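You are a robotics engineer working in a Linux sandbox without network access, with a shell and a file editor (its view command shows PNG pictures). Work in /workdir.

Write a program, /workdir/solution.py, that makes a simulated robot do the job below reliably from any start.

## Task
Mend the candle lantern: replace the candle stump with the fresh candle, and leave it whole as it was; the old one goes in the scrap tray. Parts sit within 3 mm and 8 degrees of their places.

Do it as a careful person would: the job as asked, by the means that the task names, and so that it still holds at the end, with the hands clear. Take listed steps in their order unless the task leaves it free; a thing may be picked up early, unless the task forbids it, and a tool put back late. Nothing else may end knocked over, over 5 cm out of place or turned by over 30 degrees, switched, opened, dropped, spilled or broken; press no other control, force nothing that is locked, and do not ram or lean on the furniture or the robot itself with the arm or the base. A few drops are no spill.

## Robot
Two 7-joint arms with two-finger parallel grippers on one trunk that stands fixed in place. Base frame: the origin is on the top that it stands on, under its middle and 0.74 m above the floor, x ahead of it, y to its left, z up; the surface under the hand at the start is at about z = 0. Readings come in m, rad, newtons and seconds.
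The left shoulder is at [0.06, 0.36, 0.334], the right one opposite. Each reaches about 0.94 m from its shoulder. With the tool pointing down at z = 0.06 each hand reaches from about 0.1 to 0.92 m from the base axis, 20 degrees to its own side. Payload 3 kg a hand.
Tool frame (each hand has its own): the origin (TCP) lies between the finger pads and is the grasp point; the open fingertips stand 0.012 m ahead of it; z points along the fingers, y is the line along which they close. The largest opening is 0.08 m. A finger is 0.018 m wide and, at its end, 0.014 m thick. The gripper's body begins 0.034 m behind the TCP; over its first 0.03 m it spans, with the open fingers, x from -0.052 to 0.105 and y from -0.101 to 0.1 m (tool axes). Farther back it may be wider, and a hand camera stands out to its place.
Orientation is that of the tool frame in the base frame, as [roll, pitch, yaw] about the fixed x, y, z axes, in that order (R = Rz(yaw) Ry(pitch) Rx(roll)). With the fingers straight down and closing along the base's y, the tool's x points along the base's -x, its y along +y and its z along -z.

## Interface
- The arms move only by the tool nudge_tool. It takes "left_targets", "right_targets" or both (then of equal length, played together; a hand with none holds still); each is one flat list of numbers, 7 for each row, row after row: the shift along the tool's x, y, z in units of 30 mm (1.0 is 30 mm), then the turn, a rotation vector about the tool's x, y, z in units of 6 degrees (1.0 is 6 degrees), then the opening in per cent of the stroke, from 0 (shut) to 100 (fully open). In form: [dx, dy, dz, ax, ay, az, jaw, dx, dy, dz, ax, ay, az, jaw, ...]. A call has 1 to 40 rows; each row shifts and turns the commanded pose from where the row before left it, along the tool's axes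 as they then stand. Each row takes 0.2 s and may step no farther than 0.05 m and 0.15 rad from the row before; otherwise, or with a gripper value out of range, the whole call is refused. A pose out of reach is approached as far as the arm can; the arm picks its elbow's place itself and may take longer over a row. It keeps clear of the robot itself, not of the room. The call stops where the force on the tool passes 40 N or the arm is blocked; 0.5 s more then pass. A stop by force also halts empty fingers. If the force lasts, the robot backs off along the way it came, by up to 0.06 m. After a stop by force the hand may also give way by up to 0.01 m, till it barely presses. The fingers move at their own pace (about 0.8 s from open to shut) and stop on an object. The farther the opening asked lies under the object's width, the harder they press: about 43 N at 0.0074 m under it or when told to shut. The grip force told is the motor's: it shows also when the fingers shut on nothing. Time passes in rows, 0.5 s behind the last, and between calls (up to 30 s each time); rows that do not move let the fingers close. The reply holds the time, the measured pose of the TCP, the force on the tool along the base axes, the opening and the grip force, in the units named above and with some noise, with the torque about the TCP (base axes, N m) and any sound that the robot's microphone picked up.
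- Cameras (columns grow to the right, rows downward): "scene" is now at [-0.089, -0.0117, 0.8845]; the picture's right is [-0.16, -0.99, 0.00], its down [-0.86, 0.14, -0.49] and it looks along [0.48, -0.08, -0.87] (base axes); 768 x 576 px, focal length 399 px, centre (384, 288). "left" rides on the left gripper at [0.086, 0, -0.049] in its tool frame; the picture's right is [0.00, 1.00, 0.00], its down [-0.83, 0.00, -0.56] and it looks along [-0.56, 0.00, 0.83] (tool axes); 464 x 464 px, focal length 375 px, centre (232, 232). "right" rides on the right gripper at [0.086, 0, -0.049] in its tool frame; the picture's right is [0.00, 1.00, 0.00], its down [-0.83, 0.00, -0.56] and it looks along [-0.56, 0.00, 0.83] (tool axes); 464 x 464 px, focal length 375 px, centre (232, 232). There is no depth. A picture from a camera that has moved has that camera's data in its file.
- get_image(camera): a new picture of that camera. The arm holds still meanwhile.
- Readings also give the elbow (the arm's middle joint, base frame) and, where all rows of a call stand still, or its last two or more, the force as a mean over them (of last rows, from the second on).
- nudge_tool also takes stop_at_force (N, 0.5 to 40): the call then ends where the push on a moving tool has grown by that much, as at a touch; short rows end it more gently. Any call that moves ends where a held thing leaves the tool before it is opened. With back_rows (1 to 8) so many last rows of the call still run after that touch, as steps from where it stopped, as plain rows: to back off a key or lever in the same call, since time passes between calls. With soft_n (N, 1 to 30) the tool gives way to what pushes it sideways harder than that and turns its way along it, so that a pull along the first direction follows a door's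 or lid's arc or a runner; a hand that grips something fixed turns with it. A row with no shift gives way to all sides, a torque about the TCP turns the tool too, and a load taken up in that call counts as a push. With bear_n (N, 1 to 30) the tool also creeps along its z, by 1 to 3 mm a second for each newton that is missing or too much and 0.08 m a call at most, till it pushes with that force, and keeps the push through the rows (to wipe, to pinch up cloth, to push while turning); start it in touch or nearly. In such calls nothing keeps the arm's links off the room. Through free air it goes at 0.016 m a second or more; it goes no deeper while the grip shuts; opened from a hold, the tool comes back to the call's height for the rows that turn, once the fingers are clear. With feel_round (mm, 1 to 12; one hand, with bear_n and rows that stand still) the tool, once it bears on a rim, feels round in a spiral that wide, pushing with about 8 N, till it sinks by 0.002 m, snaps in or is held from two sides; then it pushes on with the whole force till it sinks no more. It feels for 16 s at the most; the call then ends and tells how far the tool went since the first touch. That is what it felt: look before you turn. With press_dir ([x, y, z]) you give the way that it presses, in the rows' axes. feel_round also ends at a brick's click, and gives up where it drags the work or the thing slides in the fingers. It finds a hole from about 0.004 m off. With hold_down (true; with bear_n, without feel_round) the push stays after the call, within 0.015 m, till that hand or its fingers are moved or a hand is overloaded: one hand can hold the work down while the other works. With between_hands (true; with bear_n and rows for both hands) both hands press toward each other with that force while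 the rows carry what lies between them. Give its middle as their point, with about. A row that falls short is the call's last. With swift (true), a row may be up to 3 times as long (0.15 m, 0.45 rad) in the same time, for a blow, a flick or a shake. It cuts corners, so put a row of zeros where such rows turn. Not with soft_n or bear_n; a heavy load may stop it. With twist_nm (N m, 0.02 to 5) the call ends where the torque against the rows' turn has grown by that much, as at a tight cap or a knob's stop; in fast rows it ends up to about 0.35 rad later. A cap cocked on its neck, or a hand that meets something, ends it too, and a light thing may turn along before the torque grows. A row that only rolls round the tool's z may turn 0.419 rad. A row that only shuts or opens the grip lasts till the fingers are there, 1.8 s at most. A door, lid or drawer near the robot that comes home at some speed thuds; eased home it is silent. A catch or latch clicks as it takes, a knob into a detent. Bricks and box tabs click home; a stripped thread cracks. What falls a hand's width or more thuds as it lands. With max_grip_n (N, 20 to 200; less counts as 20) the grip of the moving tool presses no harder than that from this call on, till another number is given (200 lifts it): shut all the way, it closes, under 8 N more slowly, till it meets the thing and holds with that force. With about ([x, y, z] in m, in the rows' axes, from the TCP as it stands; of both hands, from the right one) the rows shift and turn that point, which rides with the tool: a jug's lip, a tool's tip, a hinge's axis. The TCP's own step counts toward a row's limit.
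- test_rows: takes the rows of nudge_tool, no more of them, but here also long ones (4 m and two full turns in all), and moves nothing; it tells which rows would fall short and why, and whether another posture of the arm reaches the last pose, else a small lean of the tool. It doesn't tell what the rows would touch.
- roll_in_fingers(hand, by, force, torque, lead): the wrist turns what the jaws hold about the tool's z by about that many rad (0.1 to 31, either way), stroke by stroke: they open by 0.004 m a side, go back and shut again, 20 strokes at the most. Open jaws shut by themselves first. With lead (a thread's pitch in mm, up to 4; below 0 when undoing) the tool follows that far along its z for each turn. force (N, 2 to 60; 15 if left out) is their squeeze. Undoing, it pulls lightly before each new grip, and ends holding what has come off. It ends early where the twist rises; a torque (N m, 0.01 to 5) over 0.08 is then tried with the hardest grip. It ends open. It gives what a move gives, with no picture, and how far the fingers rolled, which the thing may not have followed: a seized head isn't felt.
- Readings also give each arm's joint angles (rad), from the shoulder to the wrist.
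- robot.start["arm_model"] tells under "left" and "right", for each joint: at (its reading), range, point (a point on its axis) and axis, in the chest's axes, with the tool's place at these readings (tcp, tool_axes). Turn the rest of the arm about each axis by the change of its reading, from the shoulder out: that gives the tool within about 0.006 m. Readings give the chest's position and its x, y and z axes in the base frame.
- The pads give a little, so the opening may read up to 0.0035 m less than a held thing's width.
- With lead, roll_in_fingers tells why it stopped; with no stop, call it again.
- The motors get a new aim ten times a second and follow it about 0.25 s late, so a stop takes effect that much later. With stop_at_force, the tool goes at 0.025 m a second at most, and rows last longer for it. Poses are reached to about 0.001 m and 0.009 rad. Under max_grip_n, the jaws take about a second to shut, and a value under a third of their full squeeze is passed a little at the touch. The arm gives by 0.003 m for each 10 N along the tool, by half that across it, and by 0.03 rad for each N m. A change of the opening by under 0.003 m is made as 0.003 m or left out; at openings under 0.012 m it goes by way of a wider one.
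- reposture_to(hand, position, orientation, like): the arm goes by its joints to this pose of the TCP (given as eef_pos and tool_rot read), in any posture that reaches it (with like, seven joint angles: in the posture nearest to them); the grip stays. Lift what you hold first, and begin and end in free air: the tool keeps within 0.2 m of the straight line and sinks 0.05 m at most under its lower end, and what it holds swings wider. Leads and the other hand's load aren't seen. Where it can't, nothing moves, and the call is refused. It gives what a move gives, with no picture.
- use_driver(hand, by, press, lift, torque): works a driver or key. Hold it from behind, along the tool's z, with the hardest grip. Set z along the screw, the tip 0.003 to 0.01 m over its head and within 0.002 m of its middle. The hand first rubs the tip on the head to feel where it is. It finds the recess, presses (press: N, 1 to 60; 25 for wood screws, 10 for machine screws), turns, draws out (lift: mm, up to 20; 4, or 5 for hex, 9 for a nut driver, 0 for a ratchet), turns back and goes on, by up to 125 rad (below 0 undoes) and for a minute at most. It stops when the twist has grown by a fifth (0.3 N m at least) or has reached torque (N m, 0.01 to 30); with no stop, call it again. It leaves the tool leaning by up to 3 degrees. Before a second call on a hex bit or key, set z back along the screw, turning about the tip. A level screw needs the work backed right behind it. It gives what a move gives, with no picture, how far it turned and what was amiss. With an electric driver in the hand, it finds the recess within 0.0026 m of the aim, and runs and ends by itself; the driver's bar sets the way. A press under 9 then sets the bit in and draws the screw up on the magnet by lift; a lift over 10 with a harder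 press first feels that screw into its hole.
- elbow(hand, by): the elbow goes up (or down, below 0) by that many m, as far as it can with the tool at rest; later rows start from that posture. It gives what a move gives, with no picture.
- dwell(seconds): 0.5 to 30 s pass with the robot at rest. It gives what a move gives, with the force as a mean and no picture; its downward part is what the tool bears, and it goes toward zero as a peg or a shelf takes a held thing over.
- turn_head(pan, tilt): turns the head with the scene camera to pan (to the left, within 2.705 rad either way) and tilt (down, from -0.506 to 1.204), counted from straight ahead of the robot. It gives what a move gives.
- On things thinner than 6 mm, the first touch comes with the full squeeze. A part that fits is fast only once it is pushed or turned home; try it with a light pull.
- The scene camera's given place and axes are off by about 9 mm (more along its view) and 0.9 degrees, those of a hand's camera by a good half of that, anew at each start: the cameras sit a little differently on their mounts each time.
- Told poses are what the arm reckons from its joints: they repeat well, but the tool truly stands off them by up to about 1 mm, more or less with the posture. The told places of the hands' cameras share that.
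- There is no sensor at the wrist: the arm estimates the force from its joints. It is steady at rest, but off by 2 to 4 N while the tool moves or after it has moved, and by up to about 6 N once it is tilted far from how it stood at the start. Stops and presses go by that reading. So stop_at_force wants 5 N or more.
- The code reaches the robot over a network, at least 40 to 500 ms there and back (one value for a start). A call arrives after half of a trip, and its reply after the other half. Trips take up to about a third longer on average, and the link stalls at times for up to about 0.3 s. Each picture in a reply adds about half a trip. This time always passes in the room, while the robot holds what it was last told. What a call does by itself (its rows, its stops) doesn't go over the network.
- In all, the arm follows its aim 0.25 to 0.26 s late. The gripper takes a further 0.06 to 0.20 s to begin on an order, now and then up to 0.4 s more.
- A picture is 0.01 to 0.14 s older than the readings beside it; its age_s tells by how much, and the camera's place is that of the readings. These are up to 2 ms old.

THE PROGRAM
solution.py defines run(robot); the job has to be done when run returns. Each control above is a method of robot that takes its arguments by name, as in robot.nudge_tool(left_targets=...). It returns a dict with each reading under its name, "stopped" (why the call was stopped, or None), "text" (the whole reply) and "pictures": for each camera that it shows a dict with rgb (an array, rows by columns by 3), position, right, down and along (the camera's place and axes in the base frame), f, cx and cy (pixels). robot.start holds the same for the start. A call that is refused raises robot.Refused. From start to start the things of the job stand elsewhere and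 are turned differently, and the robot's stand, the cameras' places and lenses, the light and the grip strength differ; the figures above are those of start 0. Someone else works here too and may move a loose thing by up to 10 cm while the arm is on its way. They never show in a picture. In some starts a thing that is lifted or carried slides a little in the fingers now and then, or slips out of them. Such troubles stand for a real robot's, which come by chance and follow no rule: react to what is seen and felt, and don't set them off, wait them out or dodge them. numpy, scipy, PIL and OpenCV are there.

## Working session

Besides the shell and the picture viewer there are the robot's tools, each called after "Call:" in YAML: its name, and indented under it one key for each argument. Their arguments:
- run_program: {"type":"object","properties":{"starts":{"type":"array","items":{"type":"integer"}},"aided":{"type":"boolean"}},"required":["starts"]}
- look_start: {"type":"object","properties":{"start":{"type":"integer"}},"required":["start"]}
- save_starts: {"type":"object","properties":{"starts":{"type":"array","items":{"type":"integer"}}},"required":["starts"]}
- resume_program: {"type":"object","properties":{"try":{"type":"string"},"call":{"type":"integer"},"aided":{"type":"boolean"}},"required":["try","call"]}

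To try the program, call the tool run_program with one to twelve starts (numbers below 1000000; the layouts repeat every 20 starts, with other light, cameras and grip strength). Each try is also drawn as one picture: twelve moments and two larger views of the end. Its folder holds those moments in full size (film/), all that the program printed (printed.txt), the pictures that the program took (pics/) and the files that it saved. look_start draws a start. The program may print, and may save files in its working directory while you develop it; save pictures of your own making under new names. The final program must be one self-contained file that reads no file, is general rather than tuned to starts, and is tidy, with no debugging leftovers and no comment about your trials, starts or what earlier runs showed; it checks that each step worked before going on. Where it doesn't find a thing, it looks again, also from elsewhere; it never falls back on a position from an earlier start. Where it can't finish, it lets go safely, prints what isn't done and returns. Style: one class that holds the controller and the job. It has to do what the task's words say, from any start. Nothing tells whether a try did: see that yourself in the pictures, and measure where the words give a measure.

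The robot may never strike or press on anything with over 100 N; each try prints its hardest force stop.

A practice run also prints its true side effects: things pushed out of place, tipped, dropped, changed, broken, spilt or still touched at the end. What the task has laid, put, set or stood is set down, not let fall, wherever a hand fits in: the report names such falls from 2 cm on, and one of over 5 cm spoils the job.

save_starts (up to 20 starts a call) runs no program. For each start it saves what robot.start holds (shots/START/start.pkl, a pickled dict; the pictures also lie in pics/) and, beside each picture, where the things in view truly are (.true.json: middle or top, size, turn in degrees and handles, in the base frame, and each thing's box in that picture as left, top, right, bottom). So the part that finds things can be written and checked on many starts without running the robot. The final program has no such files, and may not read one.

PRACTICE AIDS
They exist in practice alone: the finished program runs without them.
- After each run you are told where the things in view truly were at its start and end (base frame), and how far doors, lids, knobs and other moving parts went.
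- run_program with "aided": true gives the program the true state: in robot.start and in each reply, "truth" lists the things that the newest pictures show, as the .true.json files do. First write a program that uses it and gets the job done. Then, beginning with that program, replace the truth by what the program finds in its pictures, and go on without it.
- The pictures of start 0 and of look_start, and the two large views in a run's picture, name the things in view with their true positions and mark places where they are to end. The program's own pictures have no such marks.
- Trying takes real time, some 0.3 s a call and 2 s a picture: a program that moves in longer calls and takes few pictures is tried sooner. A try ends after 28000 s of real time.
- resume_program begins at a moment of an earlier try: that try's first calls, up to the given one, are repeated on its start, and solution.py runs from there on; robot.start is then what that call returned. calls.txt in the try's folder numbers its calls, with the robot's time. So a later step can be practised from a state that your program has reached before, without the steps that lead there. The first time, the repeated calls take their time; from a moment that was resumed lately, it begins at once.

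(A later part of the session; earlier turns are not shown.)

View /tmp/z.png

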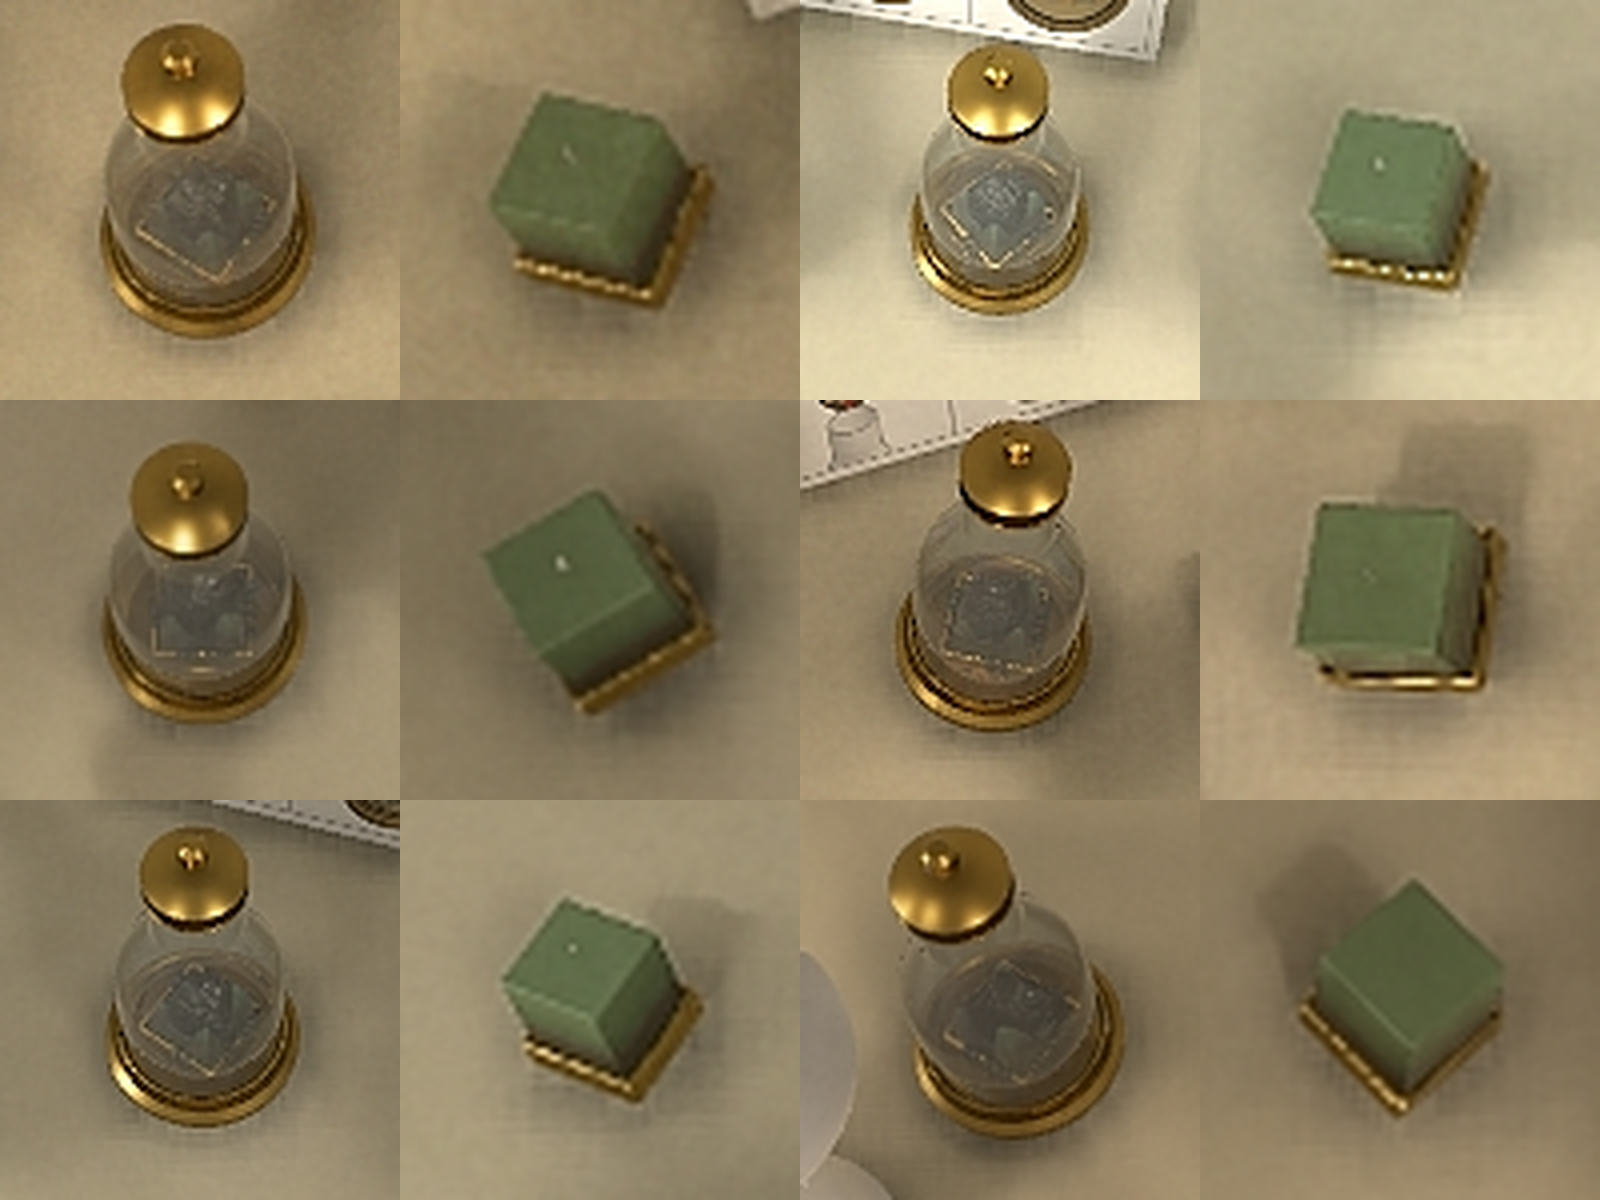

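View /tmp/z2.png

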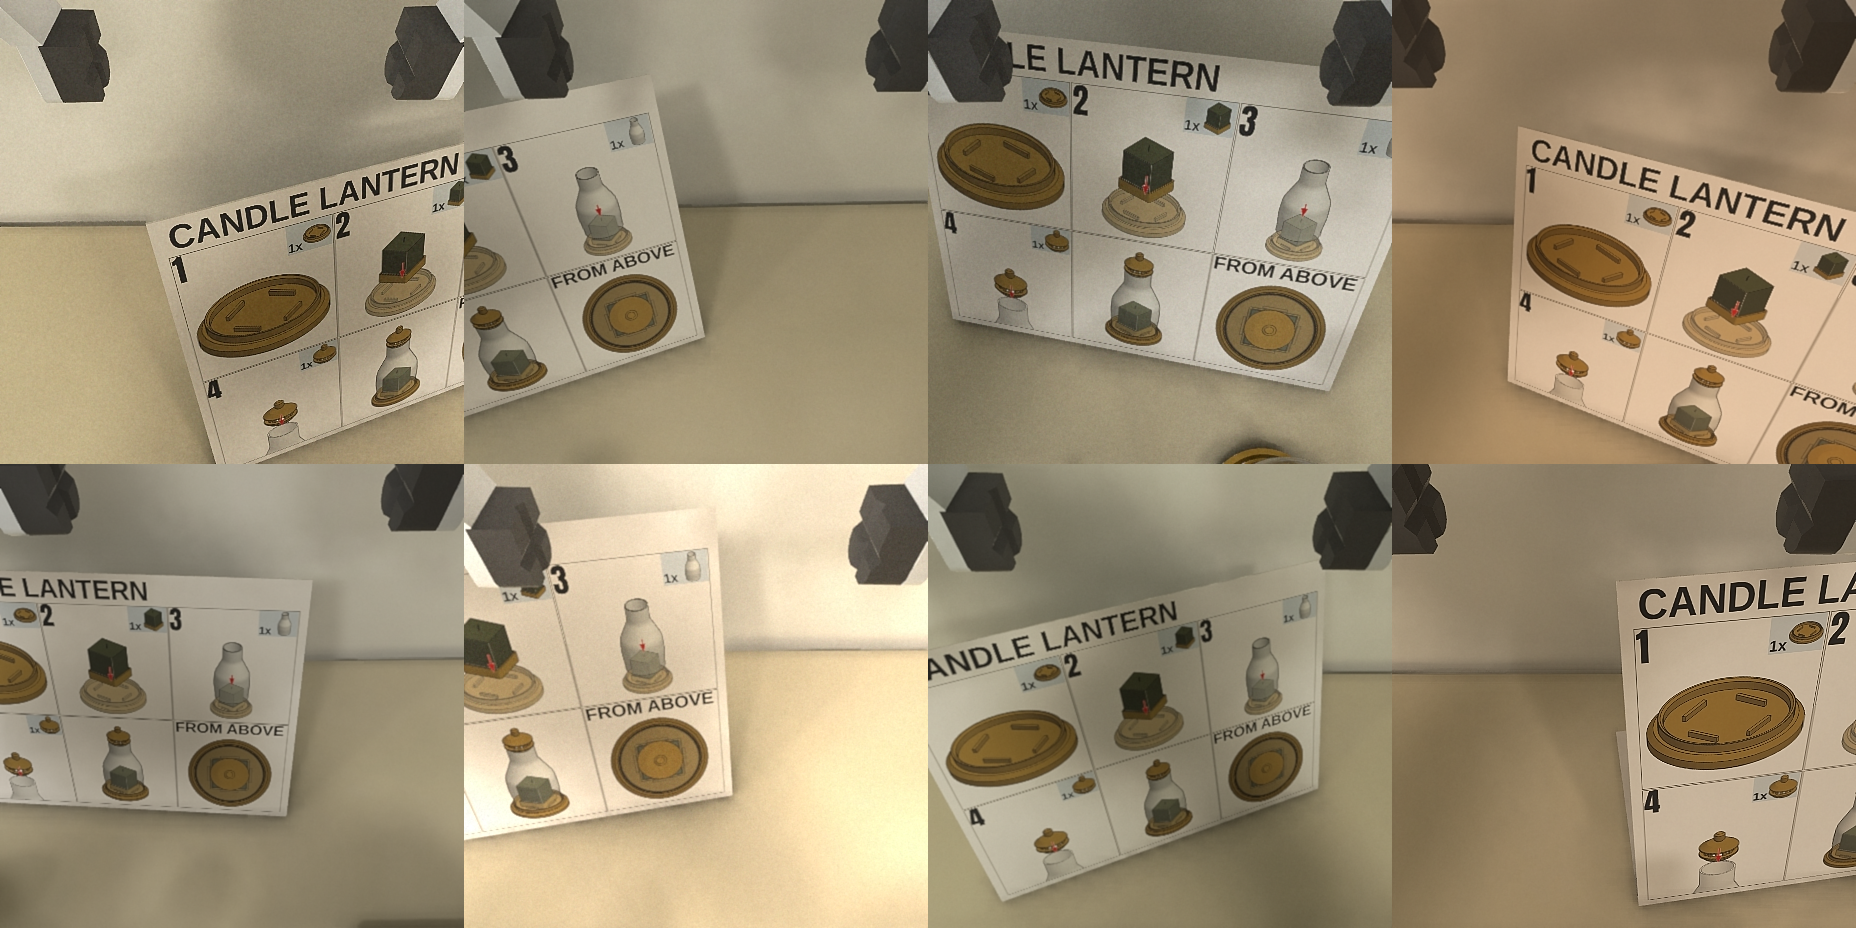

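```bash
mkdir -p /workdir/dev; cd /workdir; cat > dev/base.py <<'EOF'
import numpy as np, pickle, time
from scipy.spatial.transform import Rotation as Rot
np.set_printoptions(precision=4, suppress=True, linewidth=200)

def down(yaw):
    return Rot.from_euler('z', yaw).as_matrix() @ np.diag([-1., 1., -1.])

class Ctl:
    def __init__(s, robot):
        s.r = robot; s.last = robot.start; s.jaw = {'left': 100., 'right': 100.}
        s.truth = {}; s.log = []; s.upd(robot.start)
    def upd(s, rep, tag=''):
        if 'left_eef_pos' in rep: s.last = rep
        t = rep.get('truth')
        if t:
            for x in (t['things'] if isinstance(t, dict) and 'things' in t else t):
                if isinstance(x, dict) and ('centre' in x): s.truth[x['name']] = x
                elif isinstance(x, dict): s.truth[x['name']+' top'] = x
        return rep
    def pose(s, h):
        return np.array(s.last[h+'_eef_pos']), Rot.from_euler('xyz', s.last[h+'_tool_rot']).as_matrix()
    def rows(s, h, p1, R1, step=0.04, astep=0.13, p0=None, R0=None):
        if p0 is None: p0, R0 = s.pose(h)
        p1 = np.array(p1, float)
        rv = Rot.from_matrix(R0.T @ R1).as_rotvec()
        n = max(1, int(np.ceil(max(np.linalg.norm(p1-p0)/step, np.linalg.norm(rv)/astep))))
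        out = []
        for i in range(n):
            Ri = R0 @ Rot.from_rotvec(rv*i/n).as_matrix()
            out.append(list(Ri.T @ (p1-p0)/n/0.03) + list(rv/n/np.radians(6)) + [s.jaw[h]])
        return out
    def go(s, h, p1, R1, step=0.04, **kw):
        rows = s.rows(h, p1, R1, step)
        for k in range(0, len(rows), 40):
            rep = s.upd(s.r.nudge_tool(**{h+'_targets': [float(v) for r in rows[k:k+40] for v in r]}, **kw))
            if rep['stopped']: break
        p, R = s.pose(h)
        print('go', h, np.array(p1), 'err', (p-p1)*1000, np.degrees(Rot.from_matrix(R@R1.T).as_rotvec()), 'stop', rep['stopped'], 'F', rep[h+'_ft_force'], 'gap', rep[h+'_finger_gap'], 't', rep['time'], list(rep.get('pictures', {})))
        return rep
    def grip(s, h, pct, **kw):
        s.jaw[h] = pct
        rep = s.upd(s.r.nudge_tool(**{h+'_targets': [0,0,0,0,0,0,pct]}, **kw))
        print('grip', h, pct, 'gap', rep[h+'_finger_gap'], rep[h+'_grip_force'], 'F', rep[h+'_ft_force'], s.pose(h)[0], rep['stopped'])
        return rep
    def pic(s, cam, tag=''):
        rep = s.upd(s.r.get_image(camera=cam))
        d = dict(rep['pictures'][cam]); d['tag'] = tag; d['cam'] = cam
        d['read'] = {k: v for k, v in s.last.items() if k not in ('pictures', 'truth', 'arm_model')}
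        d['truth'] = dict(s.truth)
        s.log.append(d)
        return d
    def save(s):
        pickle.dump(s.log, open('log.pkl', 'wb'))
EOF
cat > dev/e1.py <<'EOF'
def run(robot):
    c = Ctl(robot)
    print(robot.start.get('truth'))
    print([a for a in dir(robot) if not a.startswith('_')])
    L = np.array(c.truth['lantern foot']['centre']); C = np.array(c.truth['fresh candle']['centre'])
    h = 'left'
    rep = c.go(h, [L[0]+0.1, L[1], 0.36], down(0))
    print(rep['text']); print(rep.keys())
    c.pic(h, 'a')
    print(c.r.get_image(camera='left').keys())
    c.go(h, [L[0]-0.02, L[1], 0.32], down(0)); c.pic(h, 'b')
    c.go(h, [L[0], L[1], 0.26], down(0)); c.pic(h, 'c')
    c.go(h, [L[0], L[1], 0.28], down(-1.0)); c.pic(h, 'd')
    c.go(h, [L[0], L[1]+0.08, 0.28], down(-np.pi/2)); c.pic(h, 'e')
    R = down(-np.pi/2) @ Rot.from_euler('y', -0.7).as_matrix()
    rep = c.r.test_rows(left_targets=[float(v) for r in c.rows(h, [L[0], L[1]+0.16, 0.2], R) for v in r]); print(rep)
    c.go(h, [L[0], L[1]+0.16, 0.2], R); c.pic(h, 'side')
    c.go(h, [L[0], L[1]+0.14, 0.14], R); c.pic(h, 'side2')
    c.go(h, [C[0], C[1], 0.25], down(0)); c.pic(h, 'cand')
    c.go(h, [C[0], C[1], 0.12], down(0)); c.pic(h, 'cand2')
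    c.go(h, [C[0], C[1], 0.09], down(-0.4)); c.pic(h, 'cand3')
    c.go(h, [C[0], C[1], 0.25], down(0))
    c.save()
EOF
cat dev/base.py dev/e1.py > solution.py
```

```text
(no output)
```

Call:
run_program:
  starts: [0]
  aided: true

```text
start 0: the program ran to its end; ended at 28 s after 23 calls; force stops 0; side effects: none; picture: runs/002_start0/film.png
truly, at the start (base frame, m): lantern foot middle [0.251, 0.001, 0.013], turned -43.0 degrees; fresh candle middle [0.362, 0.239, 0.032], turned 156.0 degrees; glass chimney middle [0.251, 0.001, 0.104], turned -43.0 degrees; smoke cap middle [0.251, 0.001, 0.209], turned -43.0 degrees; candle stump middle [0.251, 0.001, 0.045], turned -43.0 degrees; scrap tray top [0.31, -0.36, 0.004], turned -90.0 degrees; leaflet middle [0.604, 0.012, 0.133], turned -72.0 degrees
truly, at the end (base frame, m): lantern foot middle [0.251, 0.001, 0.013], turned -43.0 degrees; fresh candle middle [0.362, 0.239, 0.032], turned 156.0 degrees; glass chimney middle [0.251, 0.001, 0.104], turned -43.0 degrees; smoke cap middle [0.251, 0.001, 0.209], turned -43.0 degrees; candle stump middle [0.251, 0.001, 0.045], turned -43.0 degrees; scrap tray top [0.31, -0.36, 0.004], turned -90.0 degrees; leaflet middle [0.604, 0.012, 0.133], turned -72.0 degrees
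F [1.2, 0.0, 0.6] gap 0.08 t 5.1 []
go left [0.251 0.001 0.26 ] err [-0.3 -0.5  0.4] [-0.0337  0.2865 -0.0912] stop None F [0.7, -0.1, 0.8] gap 0.08 t 6.9 []
go left [0.251 0.001 0.28 ] err [-0.4 -0.1  0.4] [ 0.0183 -0.0286 -0.2058] stop None F [0.7, -0.4, 1.2] gap 0.08 t 9.9 []
go left [0.251 0.081 0.28 ] err [-0.5  0.6 -0.8] [-0.2864 -0.0914  0.0692] stop None F [-0.1, -0.7, 0.8] gap 0.08 t 12.3 []
{'stopped': None, 'text': 'left hand would fall short: row 4, 5, 6 (row 4: joint 4 at its end (1 is at the shoulder); short by 0.013 m and 0.087 rad; another posture of the arm reaches the last pose)', 'left hand would fall short': 'row 4, 5, 6 (row 4: joint 4 at its end (1 is at the shoulder); short by 0.013 m and 0.087 rad; another posture of the arm reaches the last pose)', 'truth': [{'name': 'lantern foot', 'centre': [0.251, 0.001, 0.013], 'size': [0.124, 0.124, 0.025], 'yaw': -43.0, 'tilt': 0, 'foot_top_z': [0.0, 0.025]}, {'name': 'fresh candle', 'centre': [0.362, 0.239, 0.032], 'size': [0.058, 0.058, 0.064], 'yaw': 156.0, 'tilt': 0, 'foot_top_z': [0.0, 0.064]}, {'name': 'glass chimney', 'centre': [0.251, 0.001, 0.104], 'size': [0.104, 0.104, 0.175], 'yaw': -43.0, 'tilt': 0, 'foot_top_z': [0.016, 0.191]}, {'name': 'smoke cap', 'centre': [0.251, 0.001, 0.209], 'size': [0.058, 0.058, 0.052], 'yaw': -43.0, 'tilt': 0, 'foot_top_z': [0.183, 0.235]}, {'name': 'candle stump', 'centre': [0.251, 0.001, 0.045], 'size': [0.058, 0.058, 0.058], 'yaw': -43.0, 'tilt': 0, 'foot_top_z': [0.016, 0.074]}, {'name': 'scrap tray', 'top': [0.31, -0.36, 0.004], 'size': [0.194, 0.124], 'yaw': -90.0}, {'name': 'leaflet', 'centre': [0.604, 0.012, 0.133], 'size': [0.42, 0.193, 0.265], 'yaw': -72.0, 'tilt': 0, 'foot_top_z': [0.0, 0.265]}], 'pictures': {}}
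go left [0.251 0.161 0.2  ] err [  0.5 -35.7  36.1] [18.2776 -0.2558  0.2908] stop None F [-1.0, 0.6, 0.5] gap 0.08 t 15.3 []
go left [0.251 0.141 0.14 ] err [  0.3 -14.9  92. ] [17.3033  0.0477  0.1699] stop None F [-0.9, -0.5, 0.5] gap 0.08 t 17.1 []
go left [0.362 0.239 0.25 ] err [-4.5 -4.2  0.1] [-0.6216 -0.498  -3.3025] stop None F [-0.5, -0.8, 1.1] gap 0.08 t 21.1 []
go left [0.362 0.239 0.12 ] err [-0.1 -0.2 -0.6] [-0.2059 -0.2864 -0.0239] stop None F [0.3, -0.6, 1.1] gap 0.08 t 23.3 []
go left [0.362 0.239 0.09 ] err [0.6 0.5 0.1] [ 0.346  0.289 -0.092] stop None F [-0.3, -1.2, 1.5] gap 0.08 t 25.6 []
go left [0.362 0.239 0.25 ] err [-1.2  0.1  0.8] [ 0.0341 -0.4011  0.0341] stop None F [0.4, -0.3, -0.7] gap 0.08 t 27.8 []
```

```bash
cd /workdir; ls -R runs/002_start0 | head -60; head -c 5000 runs/002_start0/printed.txt; cat runs/002_start0/calls.txt | cut -c1-200
```

```text
runs/002_start0:
calls.txt
film
film.png
log.pkl
pics
printed.txt
solution.py

runs/002_start0/film:
00_0s.png
01_5s.png
02_5s.png
03_10s.png
04_10s.png
05_15s.png
06_15s.png
07_21s.png
08_21s.png
09_28s.png
10_28s.png
11_28s.png

runs/002_start0/pics:
000_left.json
000_left.png
000_right.json
000_right.png
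000_scene.json
000_scene.png
002_left.json
002_left.png
003_left.json
003_left.png
006_left.json
006_left.png
008_left.json
008_left.png
010_left.json
010_left.png
013_left.json
013_left.png
017_left.json
017_left.png
019_left.json
019_left.png
022_left.json
022_left.png
024_left.json
024_left.png
026_left.json
026_left.png
[{'name': 'lantern foot', 'centre': [0.251, 0.001, 0.013], 'size': [0.124, 0.124, 0.025], 'yaw': -43.0, 'tilt': 0, 'foot_top_z': [0.0, 0.025]}, {'name': 'fresh candle', 'centre': [0.362, 0.239, 0.032], 'size': [0.058, 0.058, 0.064], 'yaw': 156.0, 'tilt': 0, 'foot_top_z': [0.0, 0.064]}, {'name': 'glass chimney', 'centre': [0.251, 0.001, 0.104], 'size': [0.104, 0.104, 0.175], 'yaw': -43.0, 'tilt': 0, 'foot_top_z': [0.016, 0.191]}, {'name': 'smoke cap', 'centre': [0.251, 0.001, 0.209], 'size': [0.058, 0.058, 0.052], 'yaw': -43.0, 'tilt': 0, 'foot_top_z': [0.183, 0.235]}, {'name': 'candle stump', 'centre': [0.251, 0.001, 0.045], 'size': [0.058, 0.058, 0.058], 'yaw': -43.0, 'tilt': 0, 'foot_top_z': [0.016, 0.074]}, {'name': 'scrap tray', 'top': [0.31, -0.36, 0.004], 'size': [0.194, 0.124], 'yaw': -90.0}, {'name': 'leaflet', 'centre': [0.604, 0.012, 0.133], 'size': [0.42, 0.193, 0.265], 'yaw': -72.0, 'tilt': 0, 'foot_top_z': [0.0, 0.265]}]
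['Refused', 'start']
go left [0.351 0.001 0.36 ] err [-0.3  0.8 -0.6] [ 0.0232 -0.1719 -0.0912] stop None F [0.1, -0.2, 0.5] gap 0.08 t 2.3 []
time: 2.3
left_eef_pos: [0.3507, 0.0018, 0.3594]
left_tool_rot: [-3.142, 0.003, 3.14]
left_ft_force: [0.1, -0.2, 0.5]
left_ft_torque: [0.05, 0.05, 0.13]
left_finger_gap: 0.08
left_grip_force: 0.0
left_joint angles: [0.483, -0.304, 0.377, 2.304, 0.119, 1.122, 0.791]
left_elbow: [0.0269, 0.3431, 0.6589]
right_eef_pos: [0.5142, -0.2162, 0.4071]
right_tool_rot: [3.142, 0.0, -3.142]
right_ft_force: [0.1, 0.0, 0.0]
right_ft_torque: [0.0, 0.01, 0.0]
right_finger_gap: 0.08
right_grip_force: 0.1
right_joint angles: [0.187, -0.262, 0.11, 2.161, 0.03, 1.243, 0.283]
right_elbow: [0.056, -0.3519, 0.6599]
left joints allow a turn about the tool's z of: [4.538, -1.92]
chest position: [0.0, 0.0001, 0.3339]
chest axes: [[1.0, 0.0, 0.0], [0.0, 1.0, 0.0], [0.0, 0.0, 1.0]]
head pan, tilt: [-0.164, 1.061]
dict_keys(['stopped', 'text', 'time', 'left_eef_pos', 'left_tool_rot', 'left_ft_force', 'left_ft_torque', 'left_finger_gap', 'left_grip_force', 'left_joint angles', 'left_elbow', 'right_eef_pos', 'right_tool_rot', 'right_ft_force', 'right_ft_torque', 'right_finger_gap', 'right_grip_force', 'right_joint angles', 'right_elbow', "left joints allow a turn about the tool's z of", 'chest position', 'chest axes', 'head pan, tilt', 'truth', 'pictures'])
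dict_keys(['stopped', 'text', 'taken', 'truth', 'pictures'])
go left [0.231 0.001 0.32 ] err [0.6 0.3 0.4] [ 0.0233 -0.     -0.0233] stop None F [1.2, 0.0, 0.6] gap 0.08 t 5.1 []
go left [0.251 0.001 0.26 ] err [-0.3 -0.5  0.4] [-0.0337  0.2865 -0.0912] stop None F [0.7, -0.1, 0.8] gap 0.08 t 6.9 []
go left [0.251 0.001 0.28 ] err [-0.4 -0.1  0.4] [ 0.0183 -0.0286 -0.2058] stop None F [0.7, -0.4, 1.2] gap 0.08 t 9.9 []
go left [0.251 0.081 0.28 ] err [-0.5  0.6 -0.8] [-0.2864 -0.0914  0.0692] stop None F [-0.1, -0.7, 0.8] gap 0.08 t 12.3 []
{'stopped': None, 'text': 'left hand would fall short: row 4, 5, 6 (row 4: joint 4 at its end (1 is at the shoulder); short by 0.013 m and 0.087 rad; another posture of the arm reaches the last pose)', 'left hand would fall short': 'row 4, 5, 6 (row 4: joint 4 at its end (1 is at the shoulder); short by 0.013 m and 0.087 rad; another posture of the arm reaches the last pose)', 'truth': [{'name': 'lantern foot', 'centre': [0.251, 0.001, 0.013], 'size': [0.124, 0.124, 0.025], 'yaw': -43.0, 'tilt': 0, 'foot_top_z': [0.0, 0.025]}, {'name': 'fresh candle', 'centre': [0.362, 0.239, 0.032], 'size': [0.058, 0.058, 0.064], 'yaw': 156.0, 'tilt': 0, 'foot_top_z': [0.0, 0.064]}, {'name': 'glass chimney', 'centre': [0.251, 0.001, 0.104], 'size': [0.104, 0.104, 0.175], 'yaw': -43.0, 'tilt': 0, 'foot_top_z': [0.016, 0.191]}, {'name': 'smoke cap', 'centre': [0.251, 0.001, 0.209], 'size': [0.058, 0.058, 0.052], 'yaw': -43.0, 'tilt': 0, 'foot_top_z': [0.183, 0.235]}, {'name': 'candle stump', 'centre': [0.251, 0.001, 0.045], 'size': [0.058, 0.058, 0.058], 'yaw': -43.0, 'tilt': 0, 'foot_top_z': [0.016, 0.074]}, {'name': 'scrap tray', 'top': [0.31, -0.36, 0.004], 'size': [0.194, 0.124], 'yaw': -90.0}, {'name': 'leaflet', 'centre': [0.604, 0.012, 0.133], 'size':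 [0.42, 0.193, 0.265], 'yaw': -72.0, 'tilt': 0, 'foot_top_z': [0.0, 0.265]}], 'pictures': {}}
go left [0.251 0.161 0.2  ] err [  0.5 -35.7  36.1] [18.2776 -0.2558  0.2908] stop None F [-1.0, 0.6, 0.5] gap 0.08 t 15.3 []
go left [0.251 0.141 0.14 ] err [  0.3 -14.9  92. ] [17.3033  0.0477  0.1699] stop None F [-0.9, -0.5, 0.5] gap 0.08 t 17.1 []
go left [0.362 0.239 0.25 ] err [-4.5 -4.2  0.1] [-0.6216 -0.498  -3.3025] stop None F [-0.5, -0.8, 1.1] gap 0.08 t 21.1 []
go left [0.362 0.239 0.12 ] err [-0.1 -0.2 -0.6] [-0.2059 -0.2864 -0.0239] stop None F [0.3, -0.6, 1.1] gap 0.08 t 23.3 []
go left [0.362 0.239 0.09 ] err [0.6 0.5 0.1] [ 0.346  0.289 -0.092] stop None F [-0.3, -1.2, 1.5] gap 0.08 t 25.6 []
go left [0.362 0.239 0.25 ] err [-1.2  0.1  0.8] [ 0.0341 -0.4011  0.0341] stop None F [0.4, -0.3, -0.7] gap 0.08 t 27.8 []
1 2.3 s nudge_tool
2 2.6 s get_image
3 3.2 s get_image
4 5.1 s nudge_tool
5 5.4 s get_image
6 6.9 s nudge_tool
7 7.3 s get_image
8 9.9 s nudge_tool
9 10.3 s get_image
10 12.3 s nudge_tool
11 12.7 s get_image
12 13.3 s test_rows
13 15.3 s nudge_tool
14 15.7 s get_image
15 17.1 s nudge_tool
16 17.4 s get_image
17 21.1 s nudge_tool
18 21.5 s get_image
19 23.3 s nudge_tool
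20 23.7 s get_image
21 25.6 s nudge_tool
22 25.9 s get_image
23 27.8 s nudge_tool
```

View /workdir/runs/002_start0/film.png

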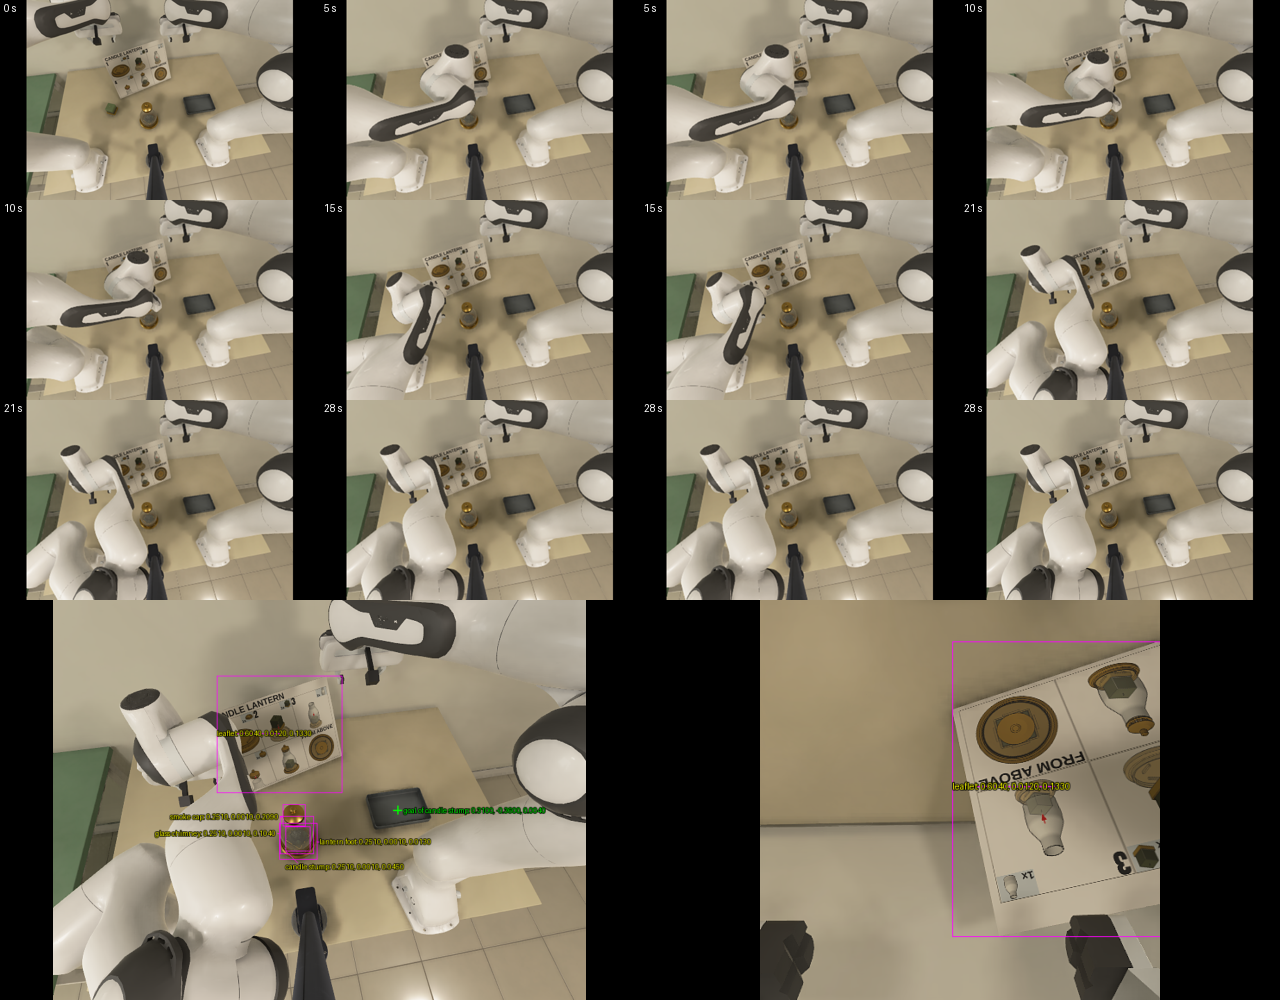

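```bash
cd /workdir; cat > dev/mont.py <<'EOF'
import sys,pickle,cv2,numpy as np
def mont(ims,cols,path,tags=None):
    h=max(i.shape[0] for i in ims); w=max(i.shape[1] for i in ims)
    rows=(len(ims)+cols-1)//cols
    W=np.zeros((rows*h,cols*w,3),np.uint8)
    for j,im in enumerate(ims):
        im=np.ascontiguousarray(im).copy()
        if im.ndim==2: im=np.dstack([im]*3)
        if tags: cv2.putText(im,str(tags[j]),(4,14),0,0.5,(255,0,0),1)
        W[(j//cols)*h:(j//cols)*h+im.shape[0],(j%cols)*w:(j%cols)*w+im.shape[1]]=im
    cv2.imwrite(path,W[...,::-1])
if __name__=='__main__':
    L=pickle.load(open(sys.argv[1]+'/log.pkl','rb'))
    a=int(sys.argv[2]) if len(sys.argv)>2 else 0; b=int(sys.argv[3]) if len(sys.argv)>3 else len(L)
    L=L[a:b]
    mont([d['rgb'] for d in L],4,'/tmp/m.png',[f"{i+a} {d['tag']}" for i,d in enumerate(L)])
EOF
python3 dev/mont.py runs/002_start0
```

```text
(no output)
```

View /tmp/m.png

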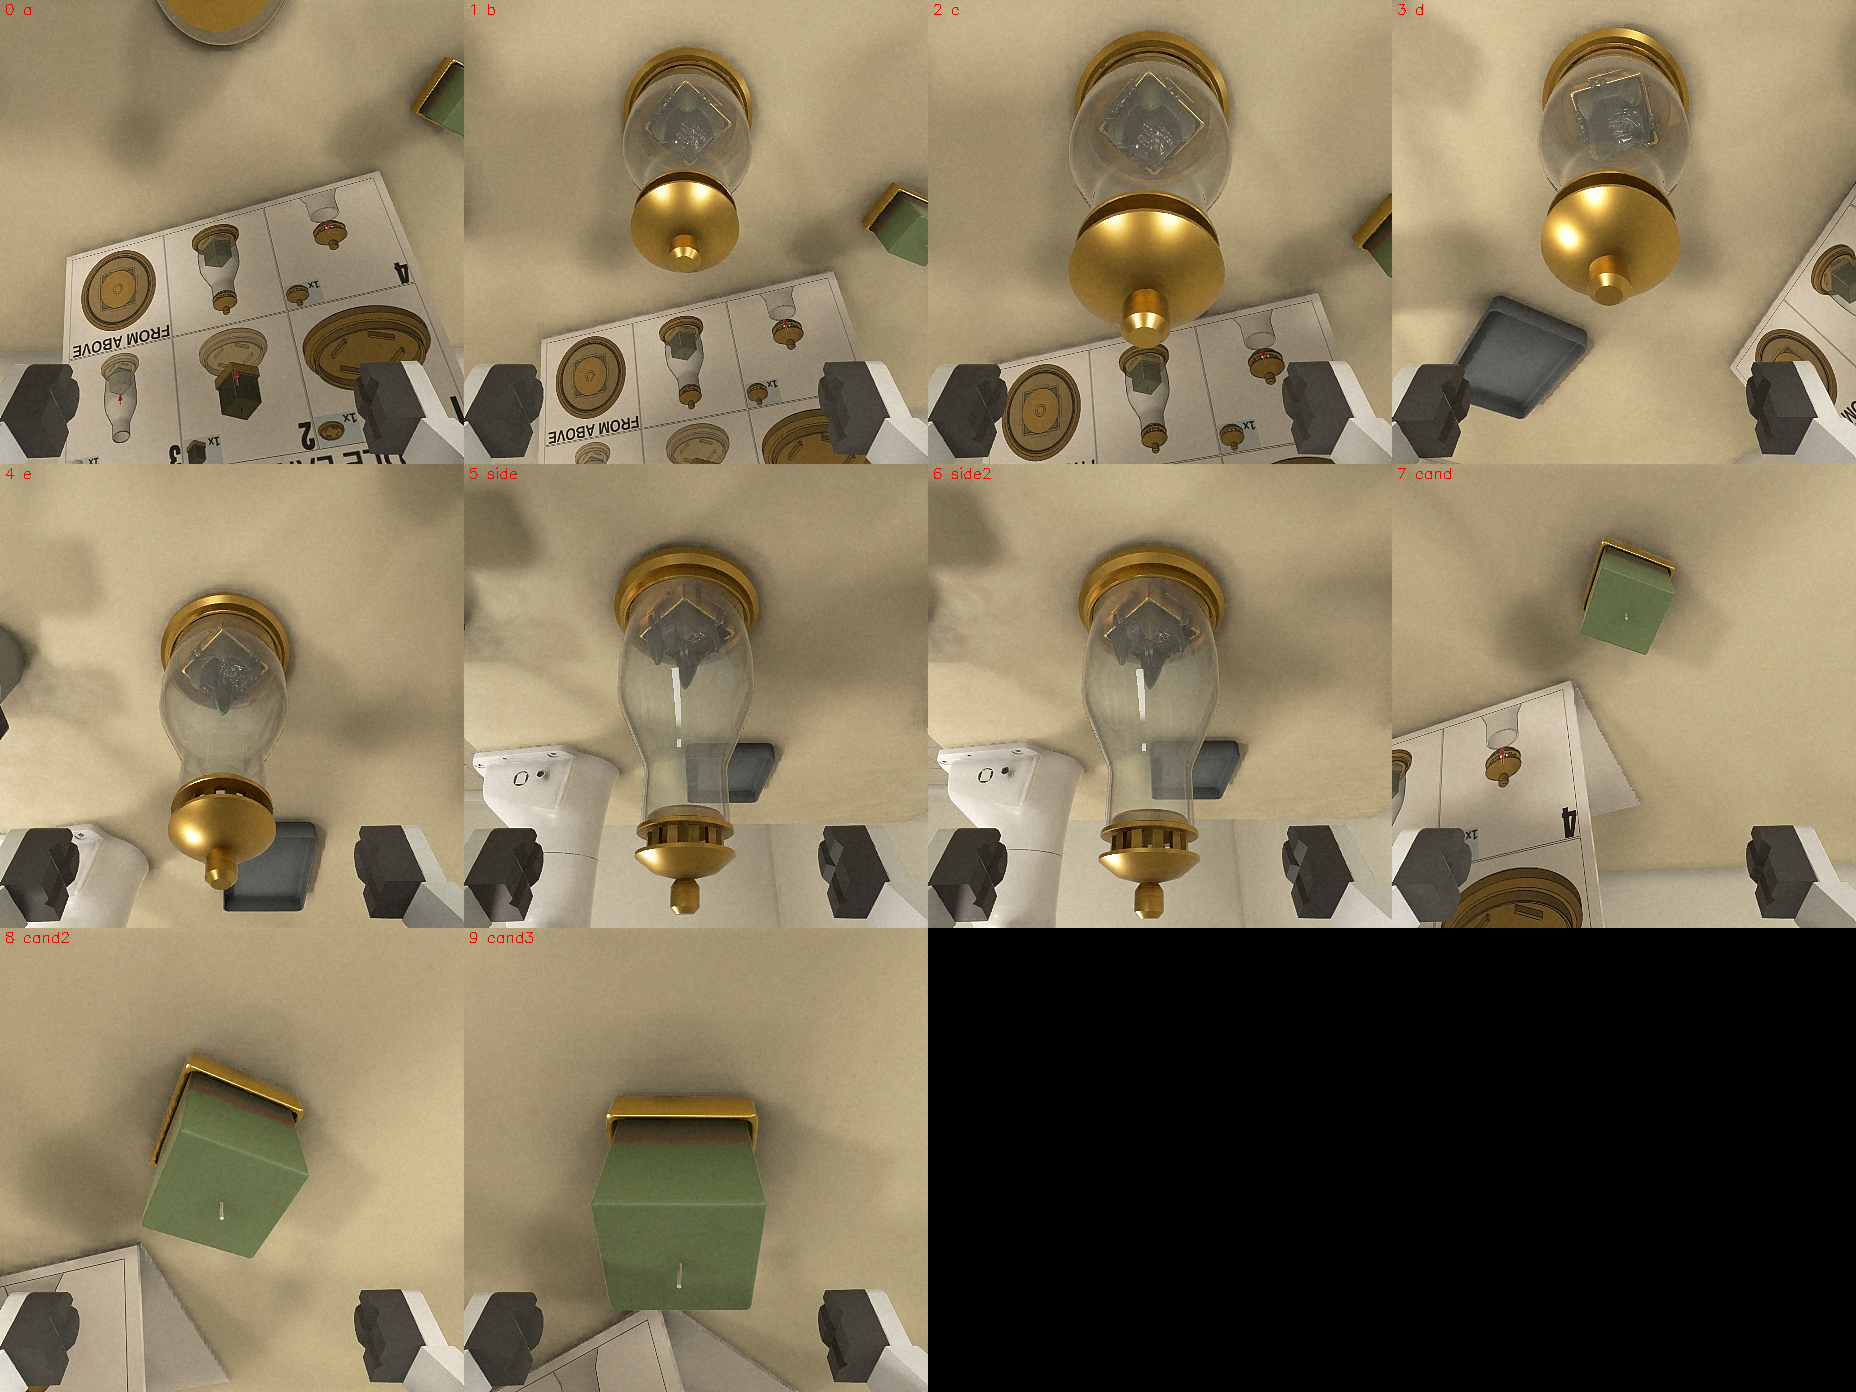

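```bash
cd /workdir; cat > dev/prof.py <<'EOF'
import sys,pickle,cv2,numpy as np
def proj(d,P):
    q=np.asarray(P)-d['position']
    z=q@d['along']
    return np.stack([d['cx']+d['f']*(q@d['right'])/z, d['cy']+d['f']*(q@d['down'])/z],-1)
def rect(d,o,ex,ey,xr,yr,res):
    xs=np.arange(xr[0],xr[1],res); ys=np.arange(yr[1],yr[0],-res)
    P=np.array(o)+xs[None,:,None]*np.array(ex)+ys[:,None,None]*np.array(ey)
    uv=proj(d,P).astype(np.float32)
    return cv2.remap(d['rgb'],uv[...,0],uv[...,1],cv2.INTER_CUBIC)
if __name__=='__main__':
    L=pickle.load(open('runs/002_start0/log.pkl','rb'))
    d=L[5]; print(d['position'],d['along'])
    im=rect(d,[0.251,0.001,0],[1,0,0],[0,0,1],(-0.08,0.08),(-0.04,0.26),0.00025)
    for z in np.arange(0,0.26,0.01):
        y=int((0.26-z)/0.00025); cv2.line(im,(0,y),(40,y),(255,0,0),1); cv2.putText(im,f'{z*1000:.0f}',(42,y+4),0,0.4,(255,0,0))
    for x in np.arange(-0.07,0.071,0.01):
        u=int((x+0.08)/0.00025); cv2.line(im,(u,0),(u,30),(255,0,0),1)
    big=cv2.resize(d['rgb'][::-1,::-1][:400,140:340],None,fx=3,fy=3,interpolation=cv2.INTER_CUBIC)
    cv2.imwrite('/tmp/p.png',np.hstack([im[:1200],big])[...,::-1])
EOF
python3 dev/prof.py
```

```text
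[0.2513 0.2234 0.2495] [ 0.0052 -0.828  -0.5607]
```

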